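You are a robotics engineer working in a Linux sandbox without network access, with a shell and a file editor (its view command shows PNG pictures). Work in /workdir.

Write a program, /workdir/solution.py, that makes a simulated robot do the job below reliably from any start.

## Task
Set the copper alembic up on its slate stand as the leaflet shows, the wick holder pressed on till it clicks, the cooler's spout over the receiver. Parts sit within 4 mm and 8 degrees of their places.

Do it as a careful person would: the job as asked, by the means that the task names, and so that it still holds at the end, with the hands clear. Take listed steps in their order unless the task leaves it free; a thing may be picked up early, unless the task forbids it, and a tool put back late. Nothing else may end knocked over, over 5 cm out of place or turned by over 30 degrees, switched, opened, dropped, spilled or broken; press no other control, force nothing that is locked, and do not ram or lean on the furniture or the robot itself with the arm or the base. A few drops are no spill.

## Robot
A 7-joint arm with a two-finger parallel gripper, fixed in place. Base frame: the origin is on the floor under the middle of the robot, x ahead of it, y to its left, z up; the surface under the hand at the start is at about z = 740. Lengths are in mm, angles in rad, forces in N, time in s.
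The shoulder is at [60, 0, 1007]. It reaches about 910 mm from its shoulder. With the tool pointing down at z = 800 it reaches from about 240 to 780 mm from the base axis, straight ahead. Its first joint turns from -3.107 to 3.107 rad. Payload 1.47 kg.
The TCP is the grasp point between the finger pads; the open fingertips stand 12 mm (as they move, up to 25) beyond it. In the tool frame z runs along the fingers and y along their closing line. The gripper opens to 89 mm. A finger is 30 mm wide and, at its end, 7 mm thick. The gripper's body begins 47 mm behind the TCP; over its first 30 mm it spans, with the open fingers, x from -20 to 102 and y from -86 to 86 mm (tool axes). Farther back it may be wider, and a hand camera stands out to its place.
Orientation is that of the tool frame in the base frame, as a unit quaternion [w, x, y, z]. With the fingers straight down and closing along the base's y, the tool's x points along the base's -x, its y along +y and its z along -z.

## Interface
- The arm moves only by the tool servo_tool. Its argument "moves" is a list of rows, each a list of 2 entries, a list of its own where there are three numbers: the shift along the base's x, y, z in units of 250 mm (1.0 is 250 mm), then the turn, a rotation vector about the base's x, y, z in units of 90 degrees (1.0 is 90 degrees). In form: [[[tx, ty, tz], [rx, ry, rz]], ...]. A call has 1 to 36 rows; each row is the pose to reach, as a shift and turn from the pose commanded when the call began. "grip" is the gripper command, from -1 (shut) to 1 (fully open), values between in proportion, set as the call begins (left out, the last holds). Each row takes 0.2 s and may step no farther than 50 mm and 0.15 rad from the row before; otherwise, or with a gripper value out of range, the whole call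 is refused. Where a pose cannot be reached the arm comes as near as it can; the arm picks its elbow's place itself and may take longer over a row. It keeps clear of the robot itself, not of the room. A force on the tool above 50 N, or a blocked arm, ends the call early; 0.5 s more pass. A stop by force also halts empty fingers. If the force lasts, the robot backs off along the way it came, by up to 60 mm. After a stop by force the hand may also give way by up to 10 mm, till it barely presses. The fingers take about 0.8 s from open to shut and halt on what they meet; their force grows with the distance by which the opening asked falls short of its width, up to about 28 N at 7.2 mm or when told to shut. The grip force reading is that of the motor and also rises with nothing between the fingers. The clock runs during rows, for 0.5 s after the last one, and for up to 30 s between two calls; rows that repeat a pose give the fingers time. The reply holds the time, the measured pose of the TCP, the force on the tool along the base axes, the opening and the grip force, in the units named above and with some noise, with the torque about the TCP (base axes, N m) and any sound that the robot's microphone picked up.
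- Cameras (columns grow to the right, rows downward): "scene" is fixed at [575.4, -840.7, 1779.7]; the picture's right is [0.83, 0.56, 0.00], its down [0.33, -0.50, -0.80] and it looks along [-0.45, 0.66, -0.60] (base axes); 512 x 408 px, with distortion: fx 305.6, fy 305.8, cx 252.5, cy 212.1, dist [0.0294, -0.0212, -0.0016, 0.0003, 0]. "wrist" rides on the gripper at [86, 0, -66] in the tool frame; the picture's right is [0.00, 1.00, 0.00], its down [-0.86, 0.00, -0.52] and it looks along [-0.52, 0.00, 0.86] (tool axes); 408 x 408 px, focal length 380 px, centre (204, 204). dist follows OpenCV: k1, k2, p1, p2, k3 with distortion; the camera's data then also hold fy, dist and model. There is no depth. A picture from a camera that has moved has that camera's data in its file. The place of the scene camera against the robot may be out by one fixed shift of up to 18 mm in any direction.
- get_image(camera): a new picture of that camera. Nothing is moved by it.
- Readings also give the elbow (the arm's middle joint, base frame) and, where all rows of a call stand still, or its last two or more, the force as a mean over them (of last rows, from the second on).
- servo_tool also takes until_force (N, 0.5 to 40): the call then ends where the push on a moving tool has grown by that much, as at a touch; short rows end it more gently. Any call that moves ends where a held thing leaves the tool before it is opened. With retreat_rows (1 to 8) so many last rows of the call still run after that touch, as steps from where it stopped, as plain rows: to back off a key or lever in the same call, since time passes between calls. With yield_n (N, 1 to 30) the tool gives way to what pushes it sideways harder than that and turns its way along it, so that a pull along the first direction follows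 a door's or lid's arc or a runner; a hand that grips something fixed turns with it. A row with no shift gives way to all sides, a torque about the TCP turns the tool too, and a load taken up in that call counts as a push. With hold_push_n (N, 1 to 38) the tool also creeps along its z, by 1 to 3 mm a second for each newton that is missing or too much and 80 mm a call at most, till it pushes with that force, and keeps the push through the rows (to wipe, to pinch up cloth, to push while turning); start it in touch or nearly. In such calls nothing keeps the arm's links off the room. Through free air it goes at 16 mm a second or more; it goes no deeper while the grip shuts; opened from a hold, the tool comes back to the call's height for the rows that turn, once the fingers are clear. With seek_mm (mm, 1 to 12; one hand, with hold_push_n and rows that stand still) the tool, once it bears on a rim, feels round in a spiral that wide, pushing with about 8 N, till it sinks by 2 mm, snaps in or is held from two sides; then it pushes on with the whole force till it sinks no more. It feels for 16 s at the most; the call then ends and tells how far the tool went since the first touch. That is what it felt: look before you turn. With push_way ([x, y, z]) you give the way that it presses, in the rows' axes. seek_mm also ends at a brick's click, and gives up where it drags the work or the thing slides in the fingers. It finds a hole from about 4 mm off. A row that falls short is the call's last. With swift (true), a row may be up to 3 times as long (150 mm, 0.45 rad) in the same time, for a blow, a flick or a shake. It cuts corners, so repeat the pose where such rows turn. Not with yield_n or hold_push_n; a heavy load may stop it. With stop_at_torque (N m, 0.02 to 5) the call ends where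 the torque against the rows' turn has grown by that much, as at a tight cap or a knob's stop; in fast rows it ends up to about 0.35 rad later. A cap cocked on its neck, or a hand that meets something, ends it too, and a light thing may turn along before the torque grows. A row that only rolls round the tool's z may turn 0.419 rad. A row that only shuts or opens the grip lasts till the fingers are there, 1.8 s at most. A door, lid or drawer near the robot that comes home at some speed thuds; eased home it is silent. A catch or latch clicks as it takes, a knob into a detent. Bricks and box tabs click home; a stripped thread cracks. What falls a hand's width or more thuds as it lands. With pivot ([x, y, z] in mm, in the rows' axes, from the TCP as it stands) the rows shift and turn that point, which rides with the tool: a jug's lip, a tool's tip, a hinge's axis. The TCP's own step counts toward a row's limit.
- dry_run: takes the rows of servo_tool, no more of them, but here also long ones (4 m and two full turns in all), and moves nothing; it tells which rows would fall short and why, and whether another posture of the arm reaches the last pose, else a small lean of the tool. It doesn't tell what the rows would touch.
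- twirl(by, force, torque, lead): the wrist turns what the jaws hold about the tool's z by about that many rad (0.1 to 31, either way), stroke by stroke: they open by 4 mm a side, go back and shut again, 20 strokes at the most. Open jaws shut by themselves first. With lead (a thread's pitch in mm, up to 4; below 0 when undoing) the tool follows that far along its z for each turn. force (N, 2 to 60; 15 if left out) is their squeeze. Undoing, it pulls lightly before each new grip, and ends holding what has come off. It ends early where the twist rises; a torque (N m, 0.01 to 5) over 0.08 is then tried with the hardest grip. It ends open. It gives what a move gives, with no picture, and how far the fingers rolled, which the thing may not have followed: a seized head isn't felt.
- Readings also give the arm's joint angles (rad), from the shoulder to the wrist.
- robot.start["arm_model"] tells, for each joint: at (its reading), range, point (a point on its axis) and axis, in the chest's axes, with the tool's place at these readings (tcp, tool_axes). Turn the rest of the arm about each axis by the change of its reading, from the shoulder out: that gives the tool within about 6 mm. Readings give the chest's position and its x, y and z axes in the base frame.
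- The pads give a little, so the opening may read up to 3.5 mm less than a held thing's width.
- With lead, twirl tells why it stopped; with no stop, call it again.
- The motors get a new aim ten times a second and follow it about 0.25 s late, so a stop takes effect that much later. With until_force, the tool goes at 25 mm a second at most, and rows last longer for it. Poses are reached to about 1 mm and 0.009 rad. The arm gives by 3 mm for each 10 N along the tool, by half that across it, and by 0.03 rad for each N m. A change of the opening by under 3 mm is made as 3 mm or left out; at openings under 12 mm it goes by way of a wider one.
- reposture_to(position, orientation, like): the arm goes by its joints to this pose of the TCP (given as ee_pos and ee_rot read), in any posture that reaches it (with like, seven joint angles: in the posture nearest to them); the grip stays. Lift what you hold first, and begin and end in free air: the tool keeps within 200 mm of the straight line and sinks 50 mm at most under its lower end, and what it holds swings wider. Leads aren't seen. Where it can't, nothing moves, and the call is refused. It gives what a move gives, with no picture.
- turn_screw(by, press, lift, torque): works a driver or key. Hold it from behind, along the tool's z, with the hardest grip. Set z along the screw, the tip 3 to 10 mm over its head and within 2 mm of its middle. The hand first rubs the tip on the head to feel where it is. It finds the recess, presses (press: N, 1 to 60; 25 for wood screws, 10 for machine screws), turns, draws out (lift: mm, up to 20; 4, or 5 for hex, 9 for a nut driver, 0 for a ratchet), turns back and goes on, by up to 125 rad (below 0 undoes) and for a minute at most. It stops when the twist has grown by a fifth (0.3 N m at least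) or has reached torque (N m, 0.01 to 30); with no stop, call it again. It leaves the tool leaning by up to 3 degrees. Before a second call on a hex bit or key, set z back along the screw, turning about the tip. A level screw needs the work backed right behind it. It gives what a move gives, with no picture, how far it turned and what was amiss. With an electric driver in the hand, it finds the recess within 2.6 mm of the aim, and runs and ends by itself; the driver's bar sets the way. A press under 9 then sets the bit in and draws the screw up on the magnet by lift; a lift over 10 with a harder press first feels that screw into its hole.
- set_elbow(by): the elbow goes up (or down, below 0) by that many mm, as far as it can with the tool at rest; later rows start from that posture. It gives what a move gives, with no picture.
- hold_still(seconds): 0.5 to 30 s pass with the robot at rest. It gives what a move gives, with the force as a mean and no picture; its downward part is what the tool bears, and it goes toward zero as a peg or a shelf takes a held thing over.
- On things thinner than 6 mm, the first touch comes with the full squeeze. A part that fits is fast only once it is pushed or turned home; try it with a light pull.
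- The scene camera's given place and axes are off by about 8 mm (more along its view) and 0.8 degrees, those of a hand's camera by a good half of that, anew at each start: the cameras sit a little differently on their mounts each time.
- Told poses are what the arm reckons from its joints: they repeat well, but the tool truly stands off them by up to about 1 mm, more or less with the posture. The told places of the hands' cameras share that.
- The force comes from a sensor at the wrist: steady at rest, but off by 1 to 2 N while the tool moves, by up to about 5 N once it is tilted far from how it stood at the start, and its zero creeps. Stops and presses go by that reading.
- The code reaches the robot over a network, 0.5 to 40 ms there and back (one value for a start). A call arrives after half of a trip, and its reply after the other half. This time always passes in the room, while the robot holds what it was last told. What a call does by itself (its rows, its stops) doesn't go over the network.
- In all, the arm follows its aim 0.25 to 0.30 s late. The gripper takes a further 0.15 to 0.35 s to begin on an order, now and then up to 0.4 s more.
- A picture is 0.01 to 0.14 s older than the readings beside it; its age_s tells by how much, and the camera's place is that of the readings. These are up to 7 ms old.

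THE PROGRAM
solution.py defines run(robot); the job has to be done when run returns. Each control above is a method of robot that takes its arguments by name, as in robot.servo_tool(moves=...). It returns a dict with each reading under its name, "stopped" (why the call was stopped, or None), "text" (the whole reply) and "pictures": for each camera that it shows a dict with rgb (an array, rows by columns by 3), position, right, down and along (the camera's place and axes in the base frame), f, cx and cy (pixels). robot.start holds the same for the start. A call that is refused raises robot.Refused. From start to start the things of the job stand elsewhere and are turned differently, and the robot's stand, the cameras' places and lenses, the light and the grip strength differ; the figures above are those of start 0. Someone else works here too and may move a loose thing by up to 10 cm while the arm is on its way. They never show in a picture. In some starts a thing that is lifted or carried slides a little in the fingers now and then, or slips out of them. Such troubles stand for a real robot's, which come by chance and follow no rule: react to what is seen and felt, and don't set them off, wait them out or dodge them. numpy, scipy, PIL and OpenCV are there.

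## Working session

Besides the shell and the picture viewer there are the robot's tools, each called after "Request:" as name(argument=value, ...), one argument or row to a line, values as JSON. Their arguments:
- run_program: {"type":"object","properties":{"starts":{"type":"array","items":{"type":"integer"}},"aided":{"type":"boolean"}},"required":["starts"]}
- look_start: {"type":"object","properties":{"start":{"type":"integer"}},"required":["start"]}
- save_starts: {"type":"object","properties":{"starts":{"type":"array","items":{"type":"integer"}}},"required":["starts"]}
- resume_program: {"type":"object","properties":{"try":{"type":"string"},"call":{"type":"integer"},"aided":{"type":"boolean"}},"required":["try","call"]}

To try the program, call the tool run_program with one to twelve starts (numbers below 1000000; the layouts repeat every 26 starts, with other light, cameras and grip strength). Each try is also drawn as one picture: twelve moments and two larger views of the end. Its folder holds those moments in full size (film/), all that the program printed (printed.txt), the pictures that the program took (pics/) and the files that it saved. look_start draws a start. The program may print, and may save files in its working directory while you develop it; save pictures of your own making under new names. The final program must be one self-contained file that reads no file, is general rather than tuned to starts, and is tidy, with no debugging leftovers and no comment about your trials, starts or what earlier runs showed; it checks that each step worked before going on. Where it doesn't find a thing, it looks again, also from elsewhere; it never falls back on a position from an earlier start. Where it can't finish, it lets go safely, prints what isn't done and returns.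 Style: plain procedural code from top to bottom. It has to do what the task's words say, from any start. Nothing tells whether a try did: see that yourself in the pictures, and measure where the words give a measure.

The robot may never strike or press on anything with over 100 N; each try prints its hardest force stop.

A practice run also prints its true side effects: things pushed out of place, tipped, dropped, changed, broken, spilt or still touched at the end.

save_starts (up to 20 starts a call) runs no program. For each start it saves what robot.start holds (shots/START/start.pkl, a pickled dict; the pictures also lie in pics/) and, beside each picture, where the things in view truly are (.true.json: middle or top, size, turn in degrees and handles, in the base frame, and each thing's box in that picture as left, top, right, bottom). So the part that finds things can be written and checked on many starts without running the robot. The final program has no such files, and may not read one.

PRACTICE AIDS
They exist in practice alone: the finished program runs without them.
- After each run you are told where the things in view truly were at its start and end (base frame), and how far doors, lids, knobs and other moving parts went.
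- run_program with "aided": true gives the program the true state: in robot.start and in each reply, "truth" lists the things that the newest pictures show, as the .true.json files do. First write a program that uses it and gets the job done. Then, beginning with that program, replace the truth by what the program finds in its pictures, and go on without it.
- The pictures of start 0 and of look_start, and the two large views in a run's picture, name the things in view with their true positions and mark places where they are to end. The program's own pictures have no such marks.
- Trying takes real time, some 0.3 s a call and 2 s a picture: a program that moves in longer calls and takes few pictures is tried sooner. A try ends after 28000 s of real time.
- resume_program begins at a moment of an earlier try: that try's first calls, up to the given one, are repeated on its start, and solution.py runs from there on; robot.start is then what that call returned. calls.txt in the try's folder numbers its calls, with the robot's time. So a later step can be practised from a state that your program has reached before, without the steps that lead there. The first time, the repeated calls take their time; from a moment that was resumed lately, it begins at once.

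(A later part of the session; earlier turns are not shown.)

View /workdir/v/p0.png

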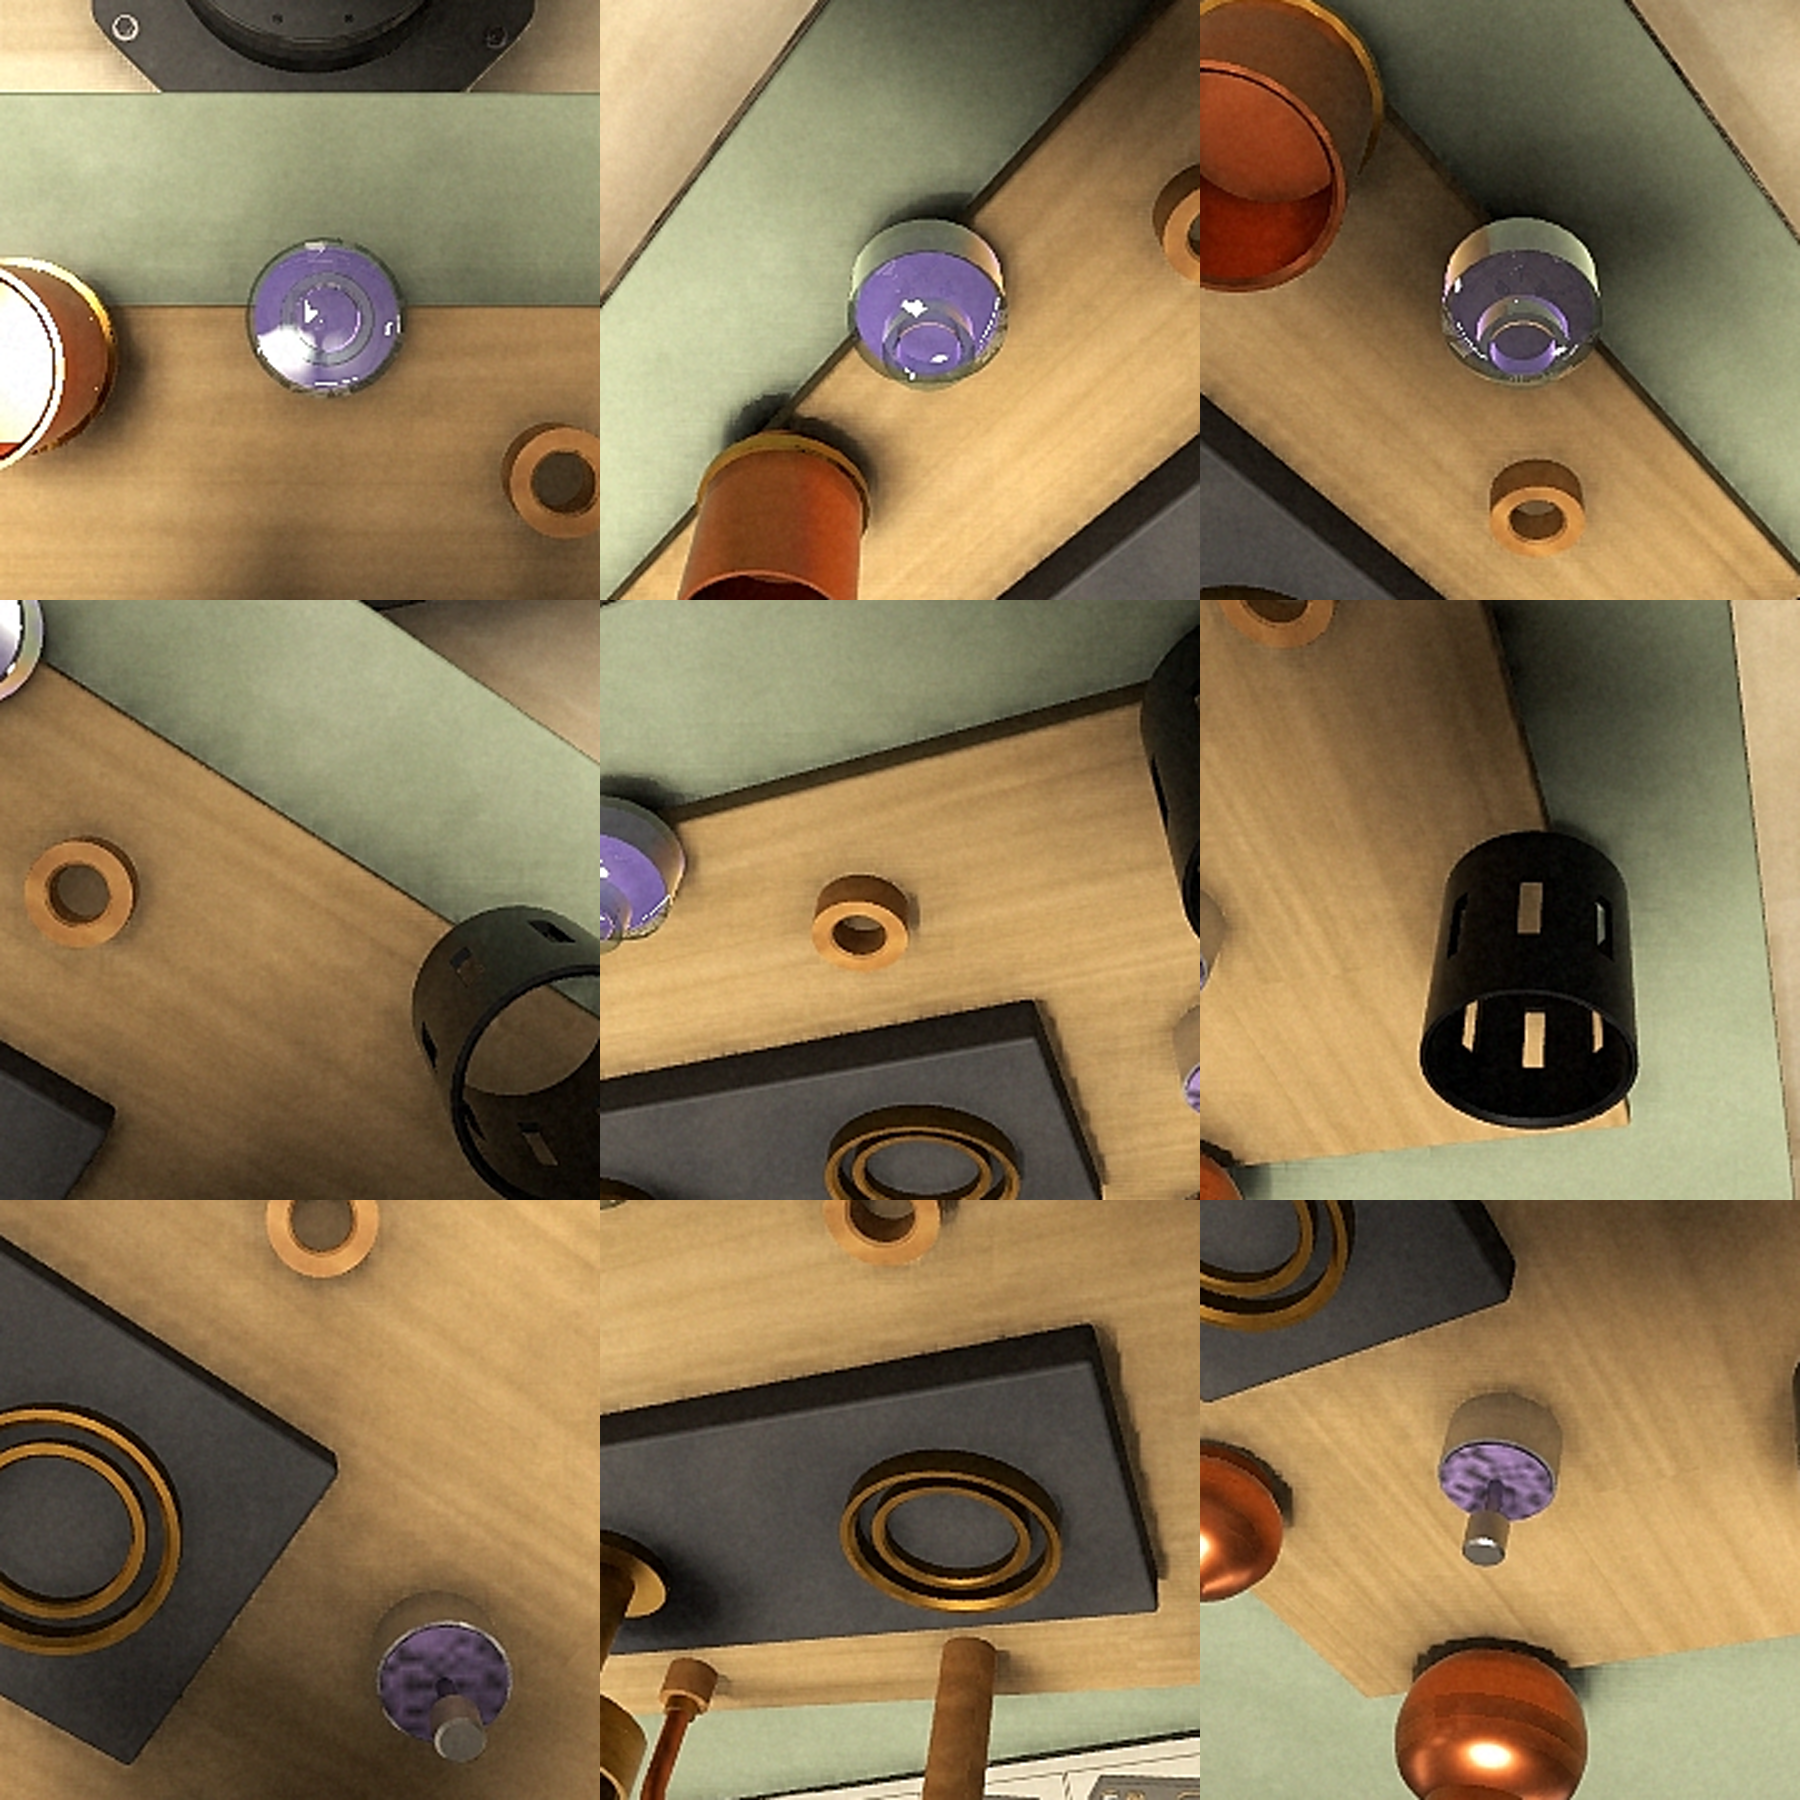

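View /workdir/v/p1.png

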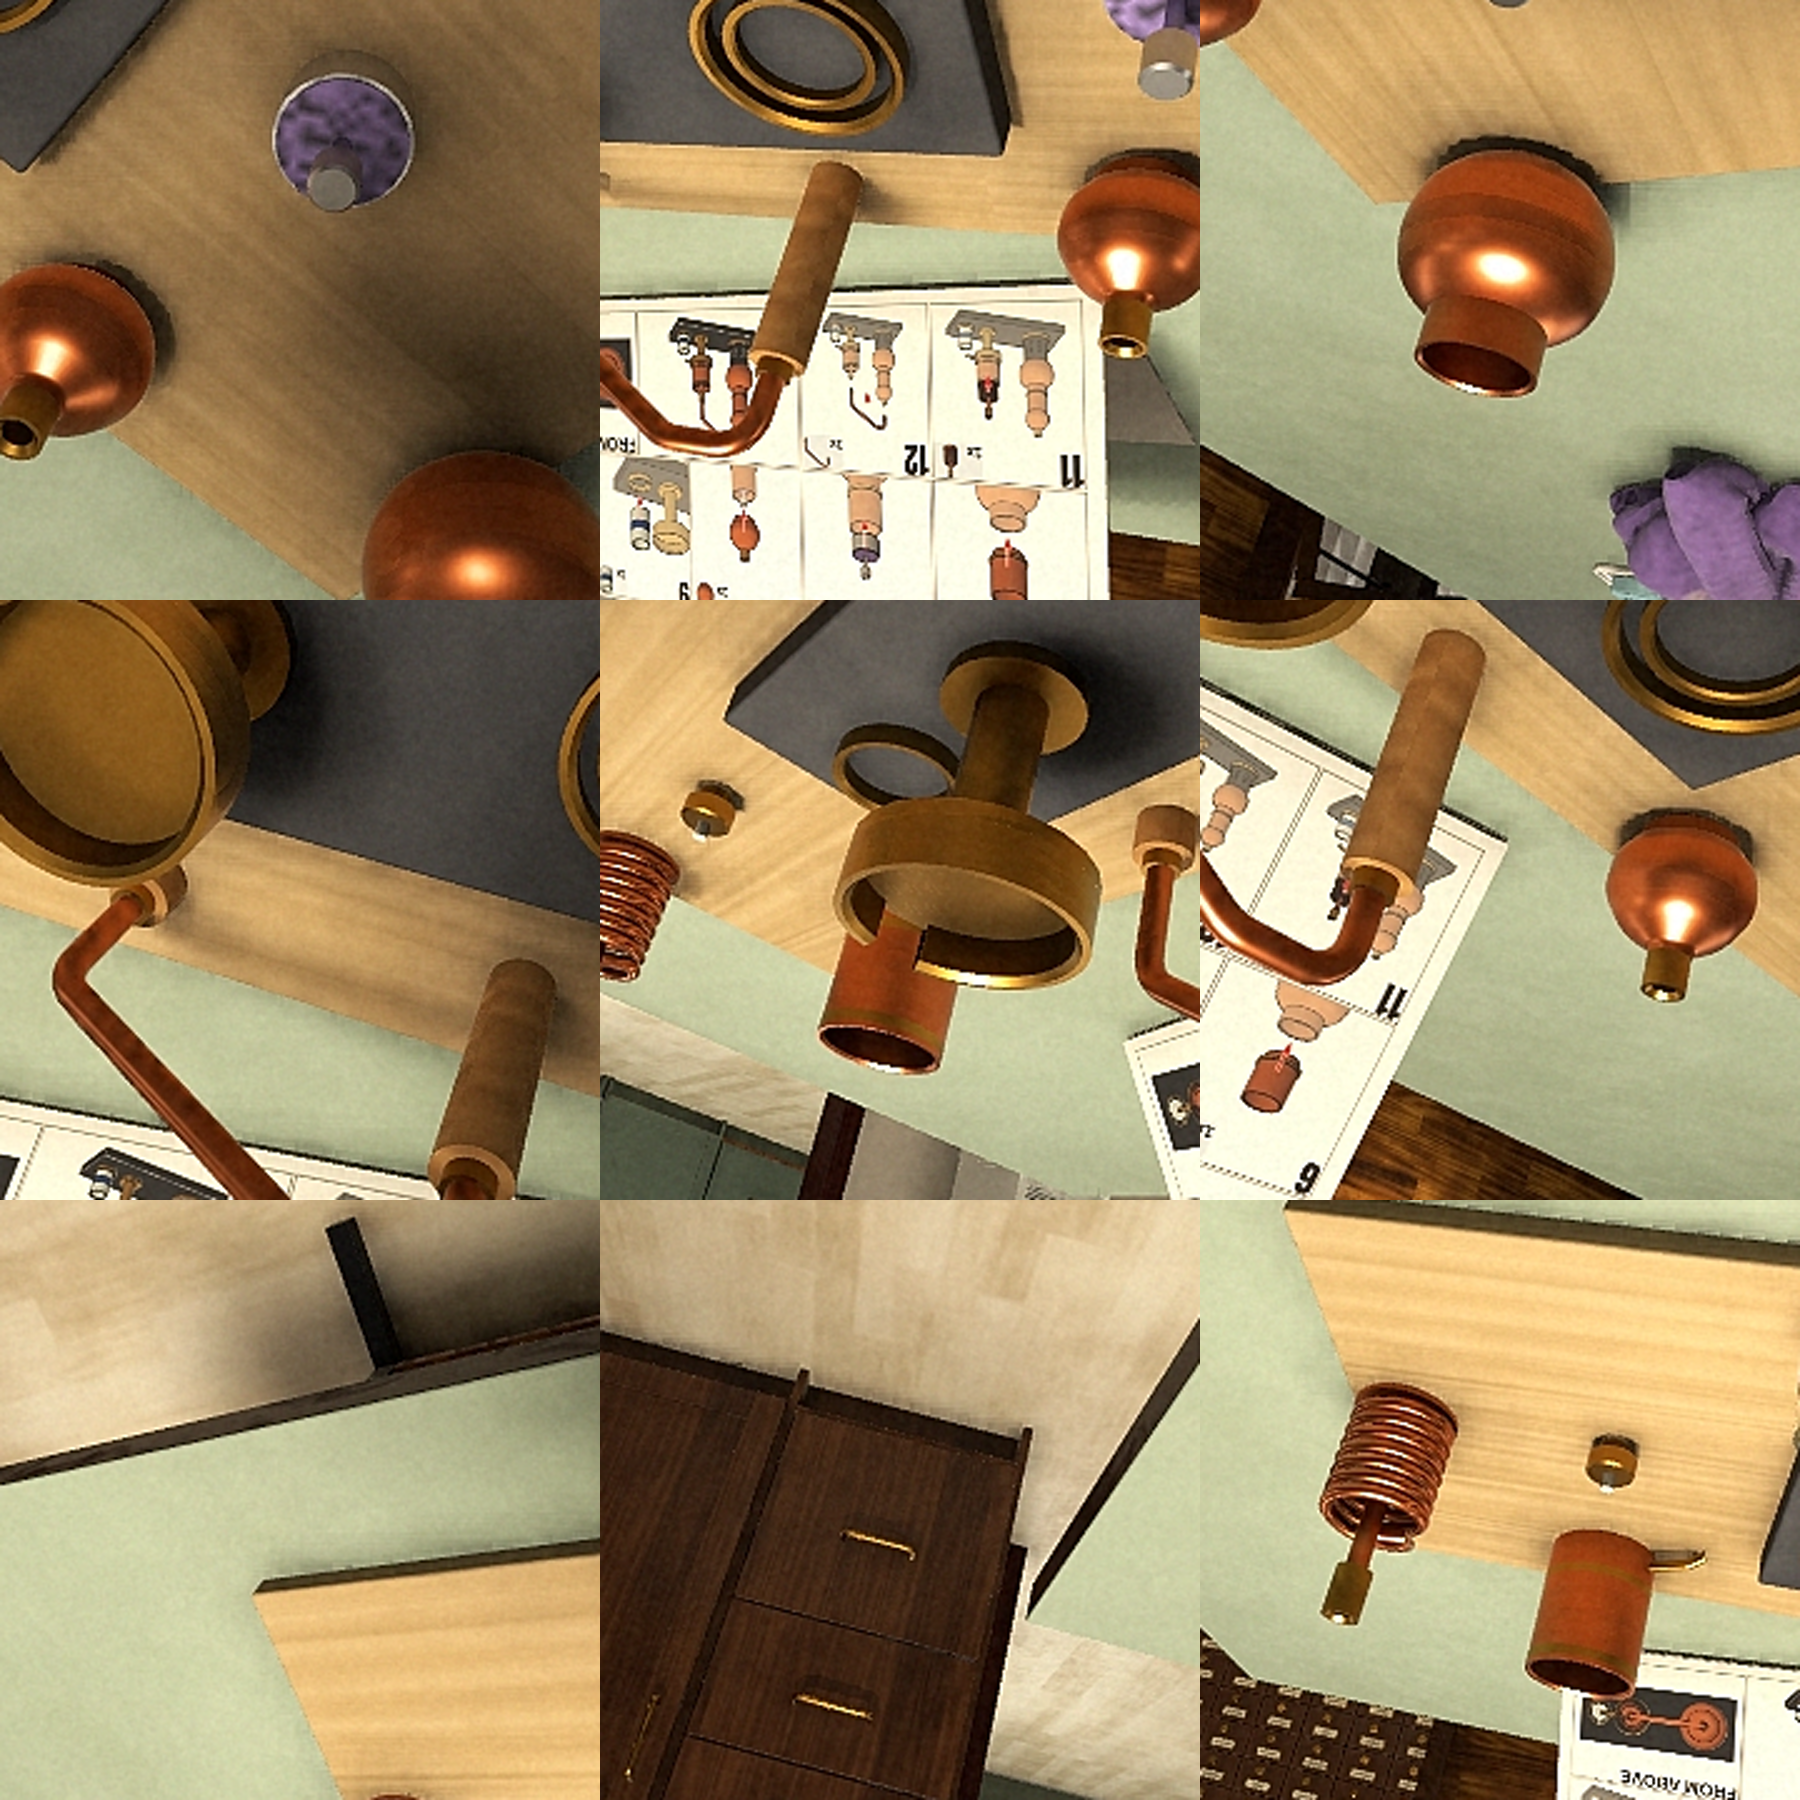

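View /workdir/v/p2.png

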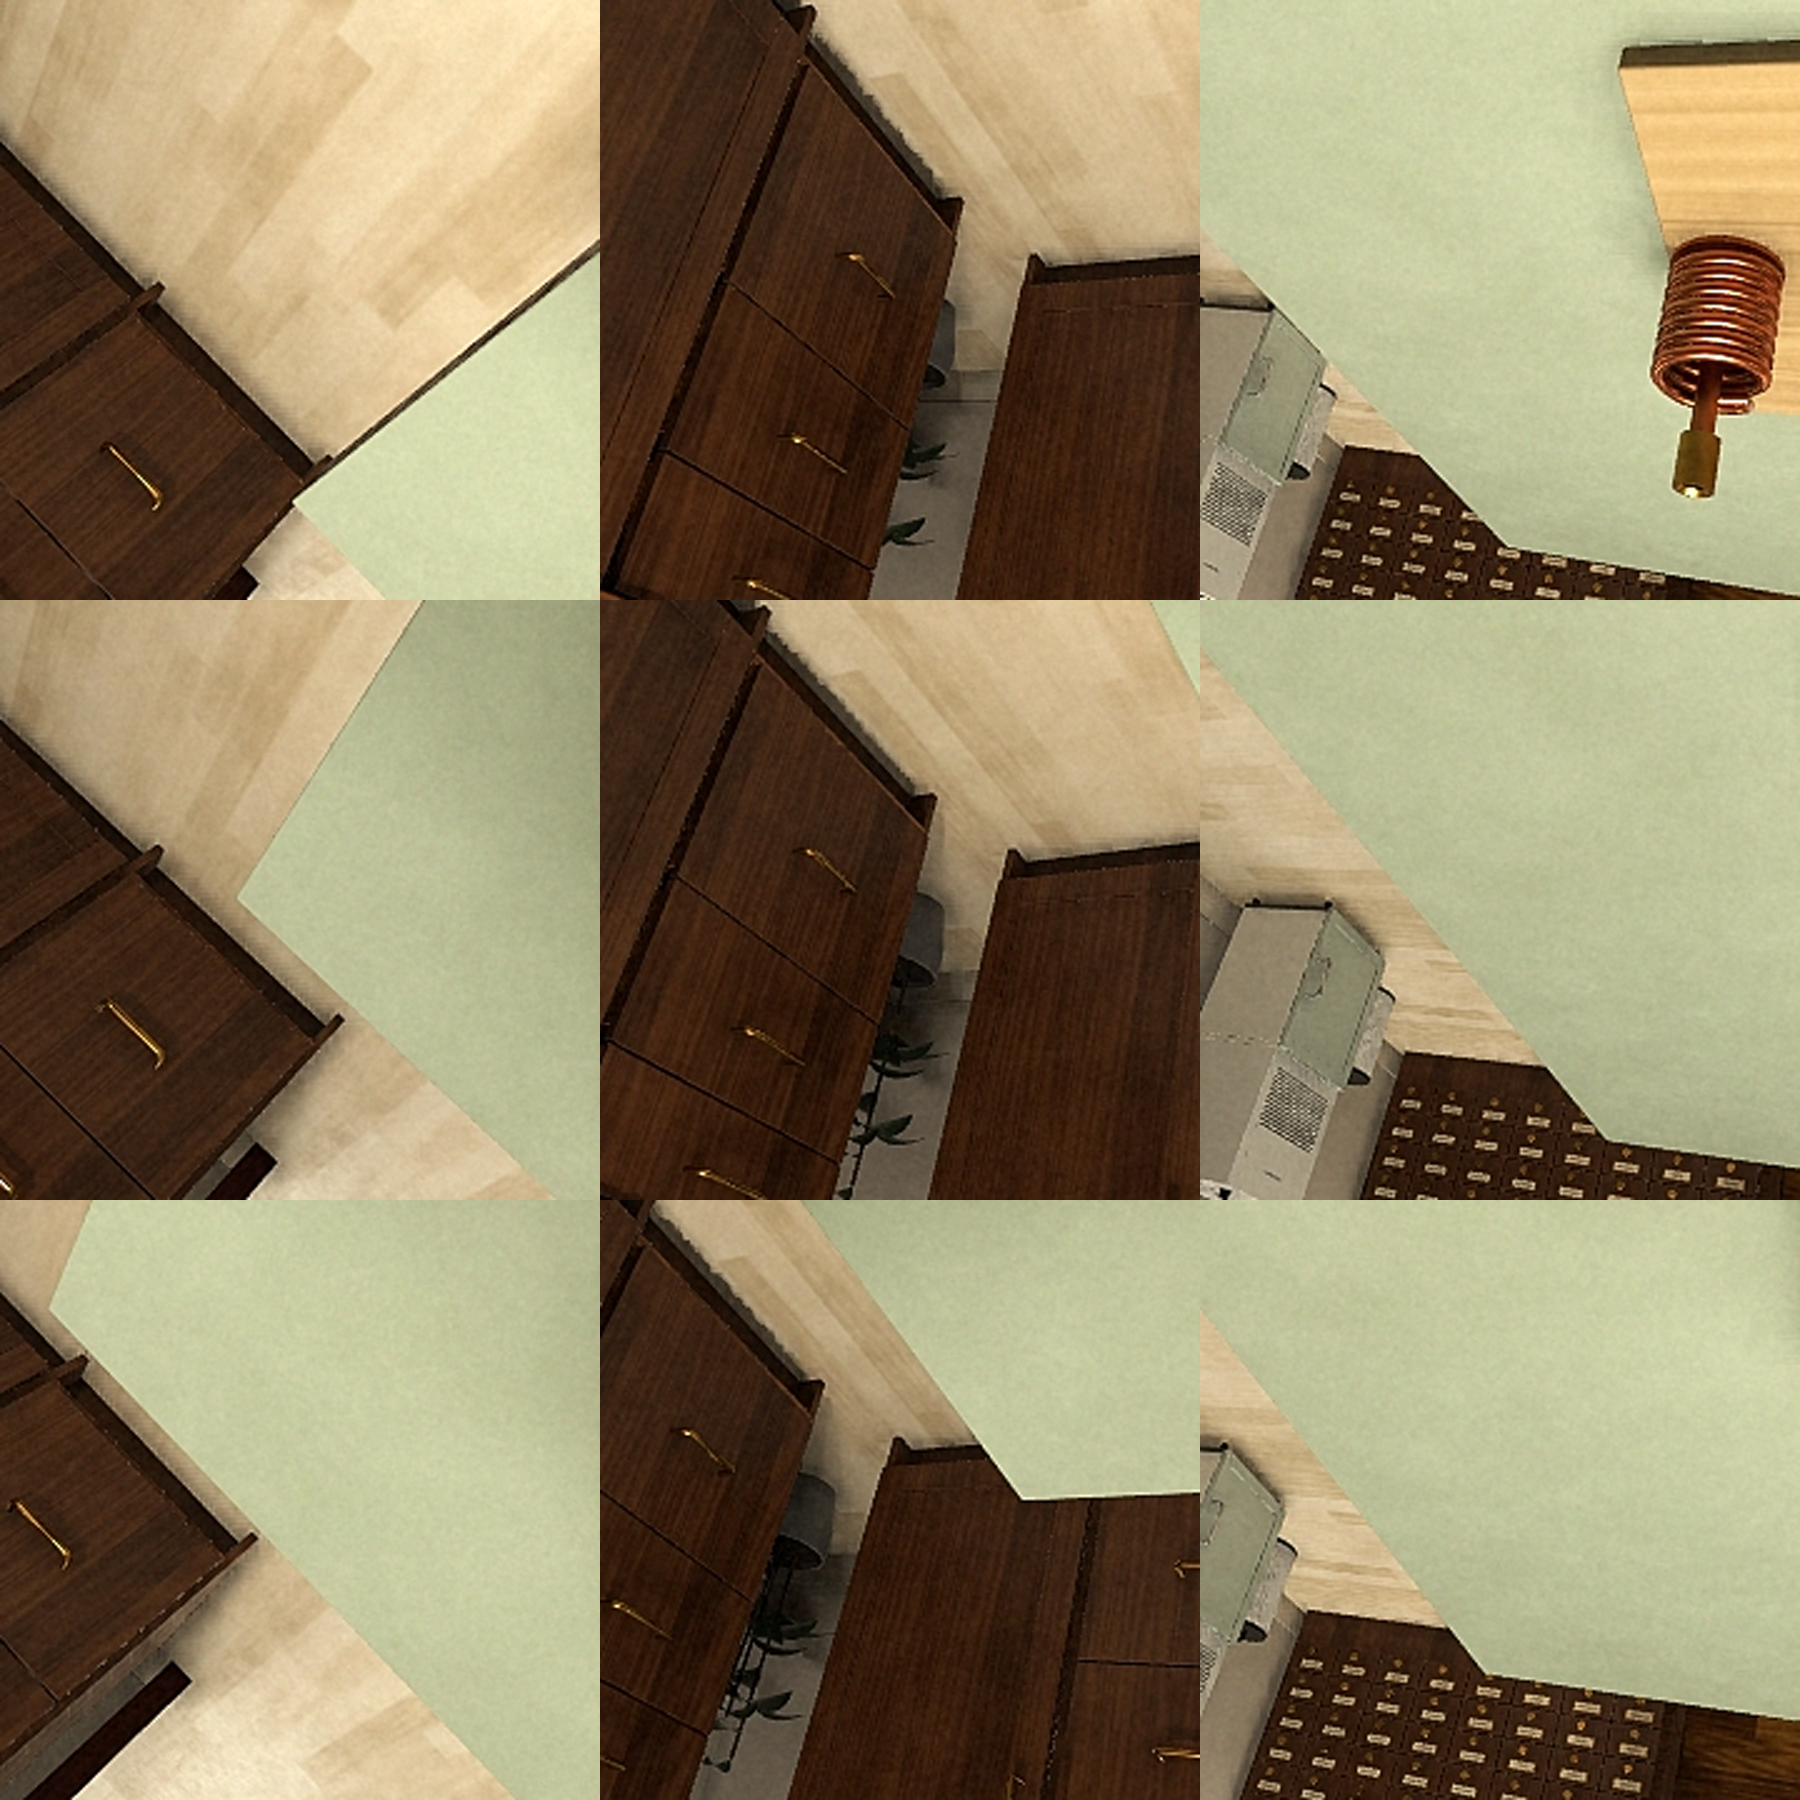

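View /workdir/v/p3.png

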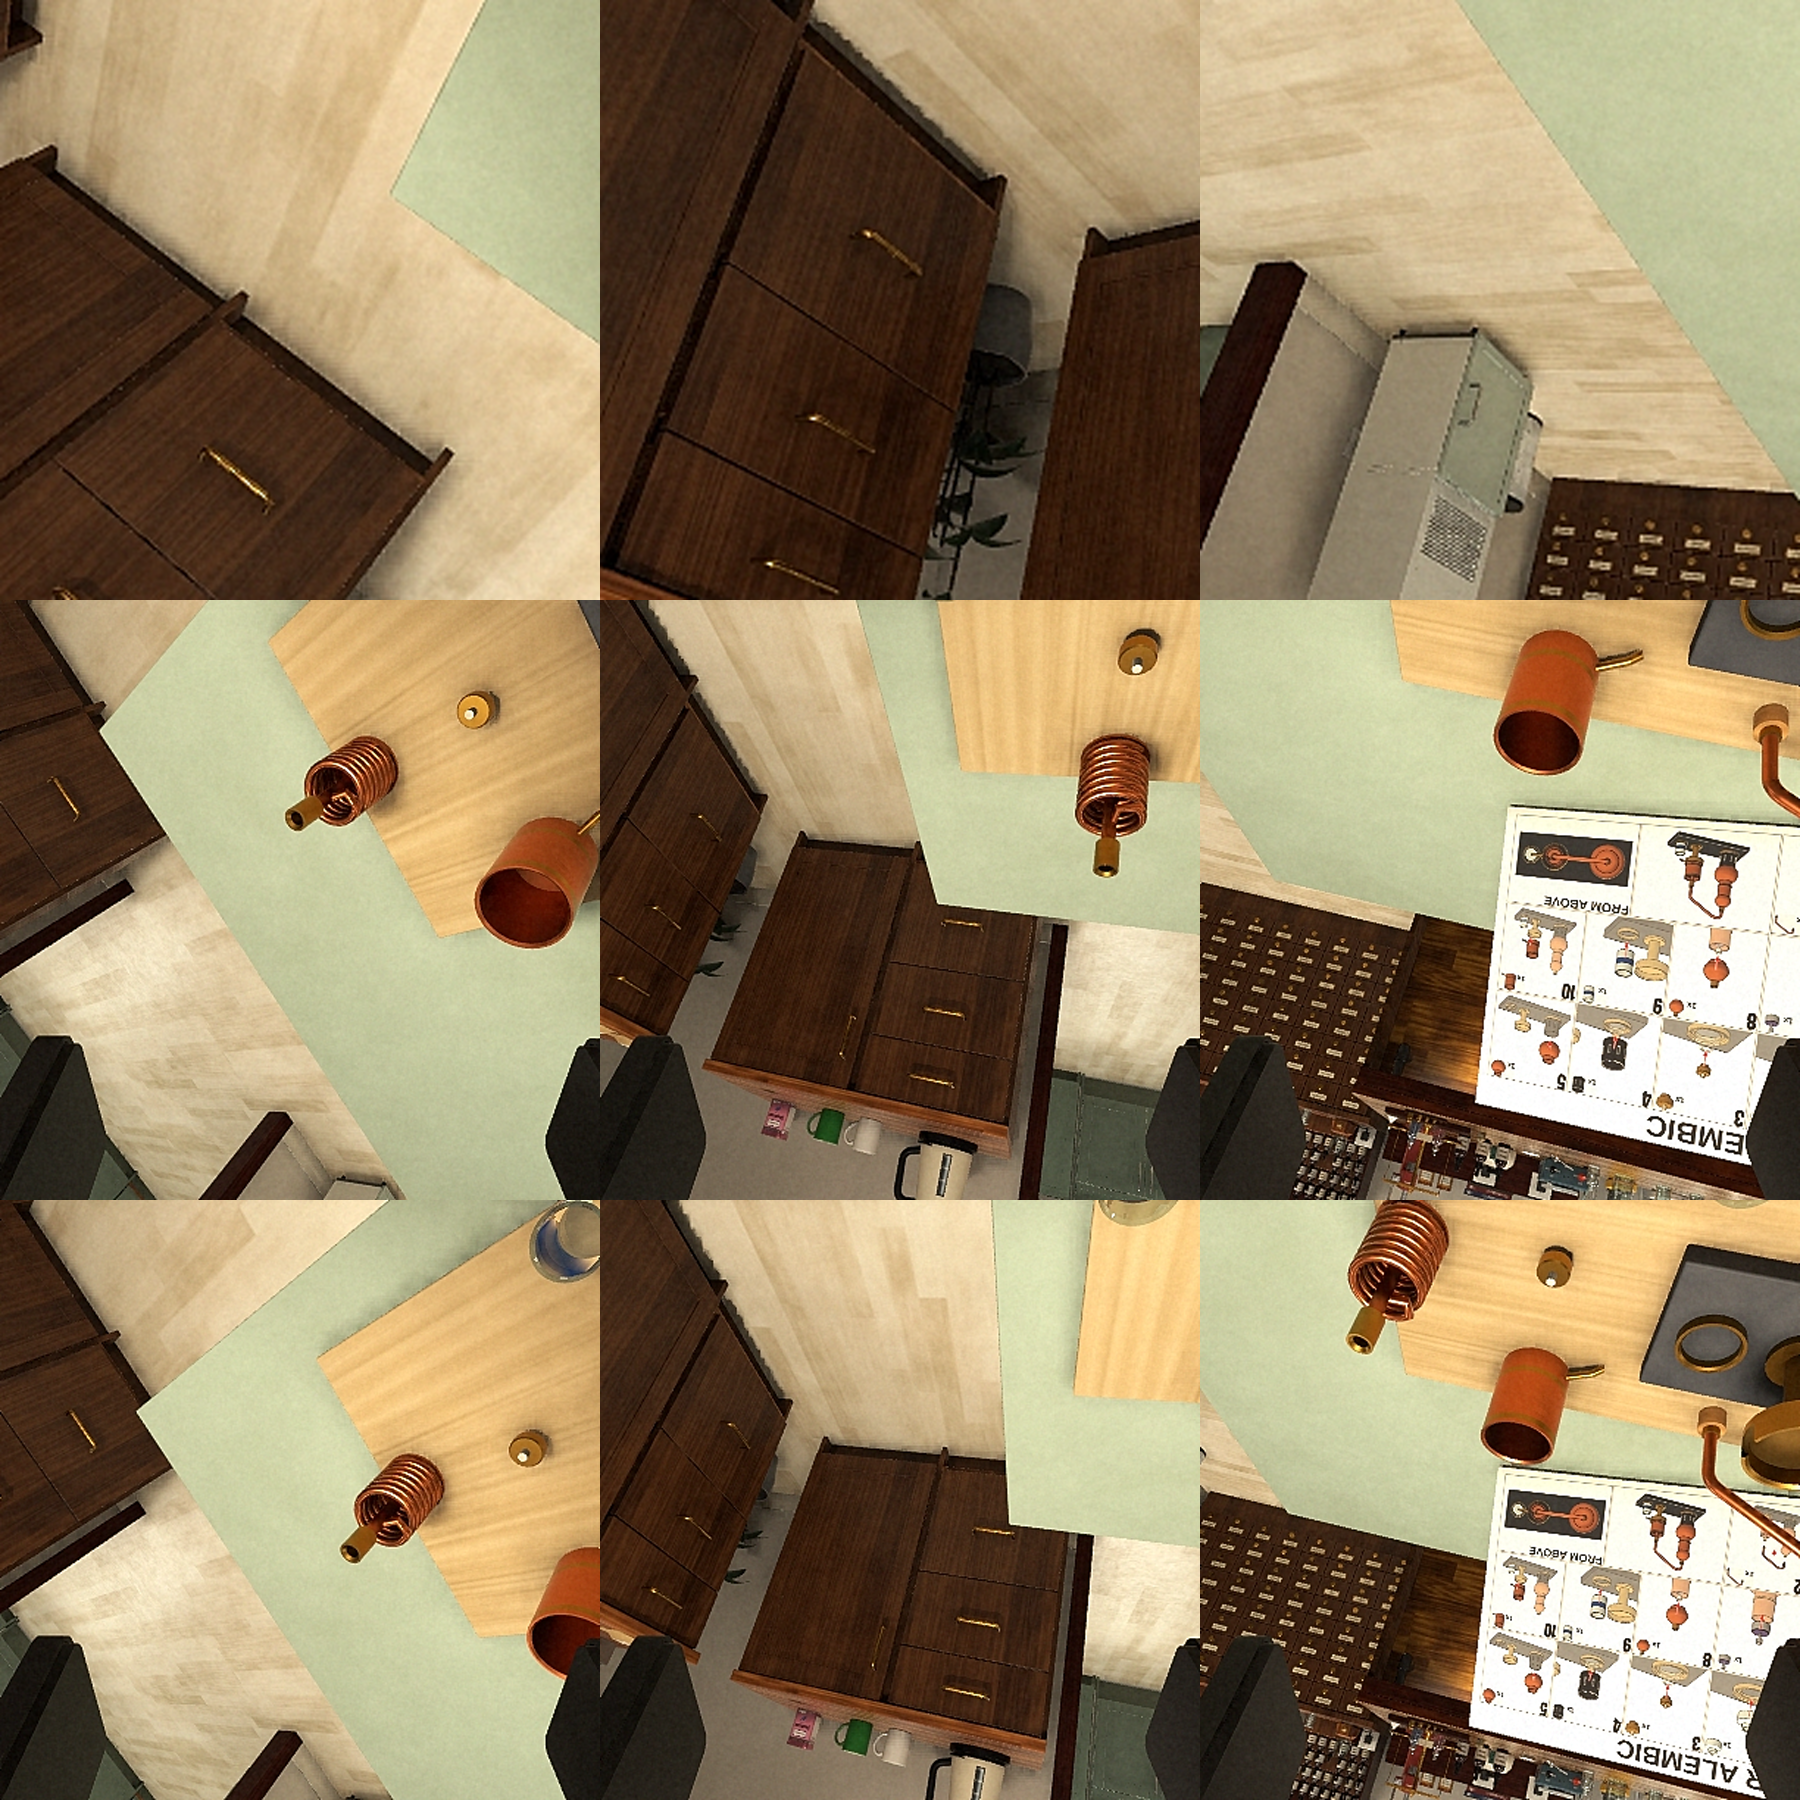

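```bash
cd /workdir; cat > devtail.py <<'E'


class _Log:
    def __init__(self, robot):
        self._r = robot; self.start = robot.start; self.Refused = robot.Refused; self.log = [('start', {}, robot.start)]
    def __getattr__(self, name):
        f = getattr(self._r, name)
        def call(**kw):
            try: r = f(**kw)
            except self._r.Refused as e:
                self.log.append((name, kw, {'refused': str(e), 'text': 'REFUSED ' + str(e)})); raise
            self.log.append((name, kw, r))
            return r
        return call
_run = run
def run(robot):
    import pickle
    L = _Log(robot)
    try: _run(L)
    finally: pickle.dump(L.log, open('log.pkl', 'wb'))
E
cat > base.py <<'E'
import numpy as np, cv2, pickle, os, time
from scipy.spatial.transform import Rotation as Rot
S={}
def note(r):
    S['r']=r
    S['p']=np.array(r['ee_pos'],float); q=r['ee_rot']; S['R']=Rot.from_quat([q[1],q[2],q[3],q[0]]).as_matrix(); S['q']=np.array(r['joint angles'])
    return r
def rotv(v): return Rot.from_rotvec(v).as_matrix()
def fk(q):
    m=S['arm']; q=np.atleast_2d(q); n=len(q)
    R=np.tile(np.eye(3),(n,1,1)); t=np.tile(S['chest'],(n,1)); ax=[];pt=[]
    for j in range(7):
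        a=np.array(m['axis'][j]); a/=np.linalg.norm(a); c=np.array(m['point'][j])
        ax.append(R@a); pt.append(R@c+t)
        R=R@rotv((q[:,j]-m['at'][j])[:,None]*a); t=pt[-1]-R@c
    return R@np.array(m['tcp'])+t, R@np.array(m['tool_axes']).T, np.stack(ax,1), np.stack(pt,1)
def ik(p,R,q,it=60):
    q=np.array(np.atleast_2d(q),float); lim=np.array(S['arm']['range'])
    for _ in range(it):
        pp,RR,ax,pt=fk(q)
        e=np.c_[(p-pp)/300,Rot.from_matrix(R@RR.transpose(0,2,1)).as_rotvec()]
        J=np.concatenate([np.cross(ax,pp[:,None]-pt)/300,ax],2).transpose(0,2,1)
        dq=(J.transpose(0,2,1)@np.linalg.solve(J@J.transpose(0,2,1)+1e-3*np.eye(6),e[...,None]))[...,0]
        dq*=np.minimum(1,0.4/(1e-9+np.abs(dq).max(1,keepdims=True)))
        q=np.clip(q+dq,lim[:,0]+.05,lim[:,1]-.05)
    return q,np.linalg.norm(e,axis=1)*300
def best_q(p,R):
    a=np.arctan2(p[1],p[0]-60)
    q,e=ik(p,R,[[a,0.2,0,1.7,0,1.2,k] for k in (-2,0,2)])
    i=np.argmin(e+np.abs(q[:,[2,4]]).sum(1)*.2); return q[i],e[i]
def quat(R):
    q=Rot.from_matrix(R).as_quat(); return [float(q[3]),float(q[0]),float(q[1]),float(q[2])]
def go(robot,p,R=None,step=45,**kw):
    if R is None: R=S['R']
    d=np.array(p,float)-S['p']; rv=Rot.from_matrix(R@S['R'].T).as_rotvec()
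    n=int(max(1,np.ceil(np.linalg.norm(d)/step),np.ceil(np.linalg.norm(rv)/0.14)))
    rows=[[list(map(float,d*k/n/250)),list(map(float,rv*k/n/(np.pi/2)))] for k in range(1,n+1)]
    r=note(robot.servo_tool(moves=rows,**kw))
    if r['stopped'] or np.linalg.norm(S['p']-p)>3: print('STOP',p,r['text'])
    return r
def jump(robot,p,R):
    q,e=best_q(p,R)
    if e>2: print('unreach',p,e); return False
    try: r=note(robot.reposture_to(position=[float(x) for x in p],orientation=quat(R),like=[float(x) for x in q]))
    except robot.Refused as x: print('refused',x); return False
    print('jump',np.round(q,2),S['q'],np.round(S['p']-p,1),r['clock'])
    return True
def down(az,tilt=0):
    x=np.array([np.cos(az),np.sin(az),0]); z=np.array([0,0,-1.]); R=np.c_[x,np.cross(z,x),z]
    return rotv(R[:,1]*tilt)@R
CP=np.array([86,0,-66.]); CR=np.array([[0,1,0],[-0.855,0,-0.518],[-0.518,0,0.855]]).T
def init(robot):
    note(robot.start); S['arm']=robot.start['arm_model']; S['chest']=np.array(robot.start['chest position'])
E
cat base.py > solution.py; cat >> solution.py <<'E'
def run(robot):
    init(robot)
    T={t['name'].split()[-1]:t for t in robot.start['truth']}
    for g in (1,0.75,0.5,0.25,0,-0.25,-0.5,-0.75,-1,1):
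        r=note(robot.servo_tool(moves=[[[0,0,0],[0,0,0]]],grip=g)); print(g,r['opening'],r['grasp_force'],r['clock'],r['stopped'])
        if g in(1,0.5,0,-0.5,-1): robot.get_image(camera='wrist')
    for nm in ['burner','stove','insert','boiler','dome','column','receiver','holder','cooler','coil','pipe','stand']:
        t=T[nm]; c=np.array(t['centre'])
        a0=np.arctan2(c[1],c[0]-60)
        for k,(az,tl) in enumerate([(a0,31),(a0-1.6,0),(a0+1.6,0),(a0+2.6,-22),(a0-2.6,-22)]):
            R=down(az,np.radians(tl))
            al=(R@CR)[:,2]
            dist=140+t['size'][2]/2 if nm not in('stand','pipe') else 260
            while True:
                p=c-al*dist-R@CP
                if p[2]>(915 if np.linalg.norm(p[:2]-T['pipe']['centre'][:2])<190 else 885): break
                dist+=5
            if best_q(p,R)[1]>1: print('skip',nm,k); continue
            go(robot,[S['p'][0],S['p'][1],980])
            if not jump(robot,np.array([p[0],p[1],980]),R): continue
            go(robot,p,R); print(nm,k,S['q'],np.round(S['p']-p,1))
            robot.get_image(camera='wrist')['name']=nm
E
cat devtail.py >> solution.py
```

```text
(no output)
```

Request:
run_program(
  starts=[0],
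  aided=true,
)

```text
start 0: the program ran to its end; ended at 341 s after 248 calls; force stops 0; side effects: none; picture: runs/006_start0/film.png
truly, at the start (base frame, mm): glass spirit burner middle [271.0, 270.0, 768.0], turned -122.0 degrees; slotted iron stove middle [150.0, 402.0, 784.0], turned -57.0 degrees; round copper boiler middle [202.0, 621.0, 793.0], turned -102.0 degrees; copper herb column middle [334.0, 222.0, 781.0], turned 41.0 degrees; packed herb insert middle [248.0, 472.0, 778.0], turned -10.0 degrees; copper onion dome middle [338.0, 542.0, 785.0], turned -136.0 degrees; blue banded receiver middle [406.0, 160.0, 777.0], turned -46.0 degrees; spouted copper cooler middle [607.0, 259.0, 789.0], turned 160.0 degrees; copper cooling coil middle [606.0, 106.0, 804.0], turned 87.0 degrees; swan neck pipe middle [474.0, 410.0, 817.0], turned -45.0 degrees; brass wick holder middle [537.0, 176.0, 763.0], turned 96.0 degrees; slate alembic stand middle [403.0, 347.0, 801.0], turned -45.0 degrees; alembic parts board middle [396.0, 340.0, 789.0], turned -45.0 degrees
truly, at the end (base frame, mm): glass spirit burner middle [271.0, 270.0, 768.0], turned -122.0 degrees; slotted iron stove middle [150.0, 402.0, 784.0], turned -57.0 degrees; round copper boiler middle [202.0, 621.0, 793.0], turned -102.0 degrees; copper herb column middle [334.0, 222.0, 781.0], turned 41.0 degrees; packed herb insert middle [248.0, 472.0, 778.0], turned -10.0 degrees; copper onion dome middle [338.0, 542.0, 785.0], turned -136.0 degrees; blue banded receiver middle [406.0, 160.0, 777.0], turned -46.0 degrees; spouted copper cooler middle [607.0, 259.0, 789.0], turned 160.0 degrees; copper cooling coil middle [606.0, 106.0, 804.0], turned 87.0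 degrees; swan neck pipe middle [474.0, 410.0, 817.0], turned -45.0 degrees; brass wick holder middle [537.0, 176.0, 763.0], turned 96.0 degrees; slate alembic stand middle [403.0, 347.0, 801.0], turned -45.0 degrees; alembic parts board middle [396.0, 340.0, 789.0], turned -45.0 degrees; alembic leaflet middle [643.0, 554.0, 873.0], turned -32.0 degrees
 1.21  -1.569] [-0.4  0.2  0.1] 278.0
coil 2 [ 0.204  0.349  0.01   1.78   0.     1.018 -1.583] [ 0.3 -1.1 -0.5]
jump [ 0.29 -0.06  0.03  2.17 -0.34  0.75 -2.26] [ 0.23  -0.056  0.086  2.171 -0.34   0.749 -2.258] [-0.2  0.1 -0.2] 281.5
coil 3 [ 0.216  0.082  0.072  2.281 -0.485  0.511 -2.112] [ 0.6 -0.4  0.9]
jump [ 0.09 -0.06 -0.03  2.17  0.35  0.75  2.25] [-0.012 -0.054  0.079  2.169  0.353  0.754  2.25 ] [-0.  -0.1  0.2] 289.2
coil 4 [2.000e-03 8.400e-02 9.300e-02 2.286e+00 4.660e-01 5.040e-01 2.121e+00] [-0.3  0.1 -0.2]
jump [ 0.78 -0.06  0.    2.3   0.    0.36 -0.  ] [ 0.67  -0.061  0.112  2.292  0.009  0.374 -0.005] [0.  0.6 0.5] 294.8
pipe 0 [ 0.672 -0.059  0.108  2.311  0.03   0.342 -0.023] [ 0.  -1.1 -0.6]
jump [ 0.66  0.38  0.04  1.5  -0.02  1.26  1.53] [ 0.7    0.379 -0.005  1.508  0.005  1.253  1.513] [-0.  -0.3  0.1] 298.8
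pipe 1 [ 0.703  0.387 -0.005  1.517 -0.003  1.239  1.518] [ 0.6  0.4 -0.1]
jump [ 0.9   0.38 -0.04  1.51  0.02  1.26 -1.53] [ 0.857  0.38   0.009  1.508 -0.005  1.253 -1.517] [ 0.1 -0.3 -0.2] 304.6
pipe 2 [ 0.857  0.382  0.009  1.522 -0.005  1.237 -1.515] [ 0.  -0.4  0.5]
jump [ 0.94 -0.1   0.03  2.22 -0.36  0.77 -2.18] [ 0.876 -0.108  0.096  2.224 -0.356  0.764 -2.182] [-0.7 -0.2  0.3] 307.7
pipe 3 [ 0.864 -0.056  0.098  2.274 -0.403  0.672 -2.131] [0.5 0.1 0.1]
jump [ 0.62 -0.1  -0.03  2.22  0.36  0.77  2.18] [ 0.553 -0.105  0.031  2.218  0.377  0.773  2.169] [ 0.2 -0.4  0.4] 314.8
pipe 4 [ 0.559 -0.058  0.04   2.274  0.407  0.674  2.121] [0.1 0.2 0.5]
jump [ 0.79 -0.39 -0.    2.61  0.    0.38 -0.  ] [ 0.794 -0.389 -0.003  2.609 -0.007  0.382  0.003] [ 0.2 -0.5 -0.1] 319.6
stand 0 [ 0.801 -0.353 -0.01   2.644  0.007  0.305 -0.003] [-0.4  0.6  0.3]
jump [ 0.66  0.06  0.03  1.94 -0.    1.15  1.5 ] [ 0.627  0.054  0.065  1.939 -0.002  1.147  1.503] [ 0.3 -0.4 -0.2] 323.6
stand 1 [ 0.625  0.072  0.066  1.984 -0.003  1.084  1.501] [-0.1 -0.1  0.5]
jump [ 0.93  0.06 -0.04  1.94  0.    1.15 -1.5 ] [ 0.855  0.054  0.038  1.941 -0.005  1.147 -1.499] [-0.3 -0.4  0. ] 329.2
stand 2 [ 0.85   0.072  0.04   1.984  0.003  1.082 -1.497] [0.2 0.2 0.3]
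jump [ 1.04 -0.43  0.    2.51 -0.37  0.81 -2.13] [ 1.021 -0.429  0.016  2.517 -0.363  0.806 -2.138] [-0.  -0.2  0.4] 332.2
stand 3 [ 0.986 -0.344  0.035  2.602 -0.435  0.651 -2.053] [ 0.1 -0.4 -0.8]
jump [ 0.55 -0.43 -0.    2.51  0.37  0.81  2.13] [ 0.524 -0.424  0.017  2.51   0.382  0.817  2.121] [0.3 0.1 0.3] 339.7
stand 4 [ 0.546 -0.347  0.016  2.604  0.452  0.653  2.042] [-0.7 -0.5 -0.4]
```

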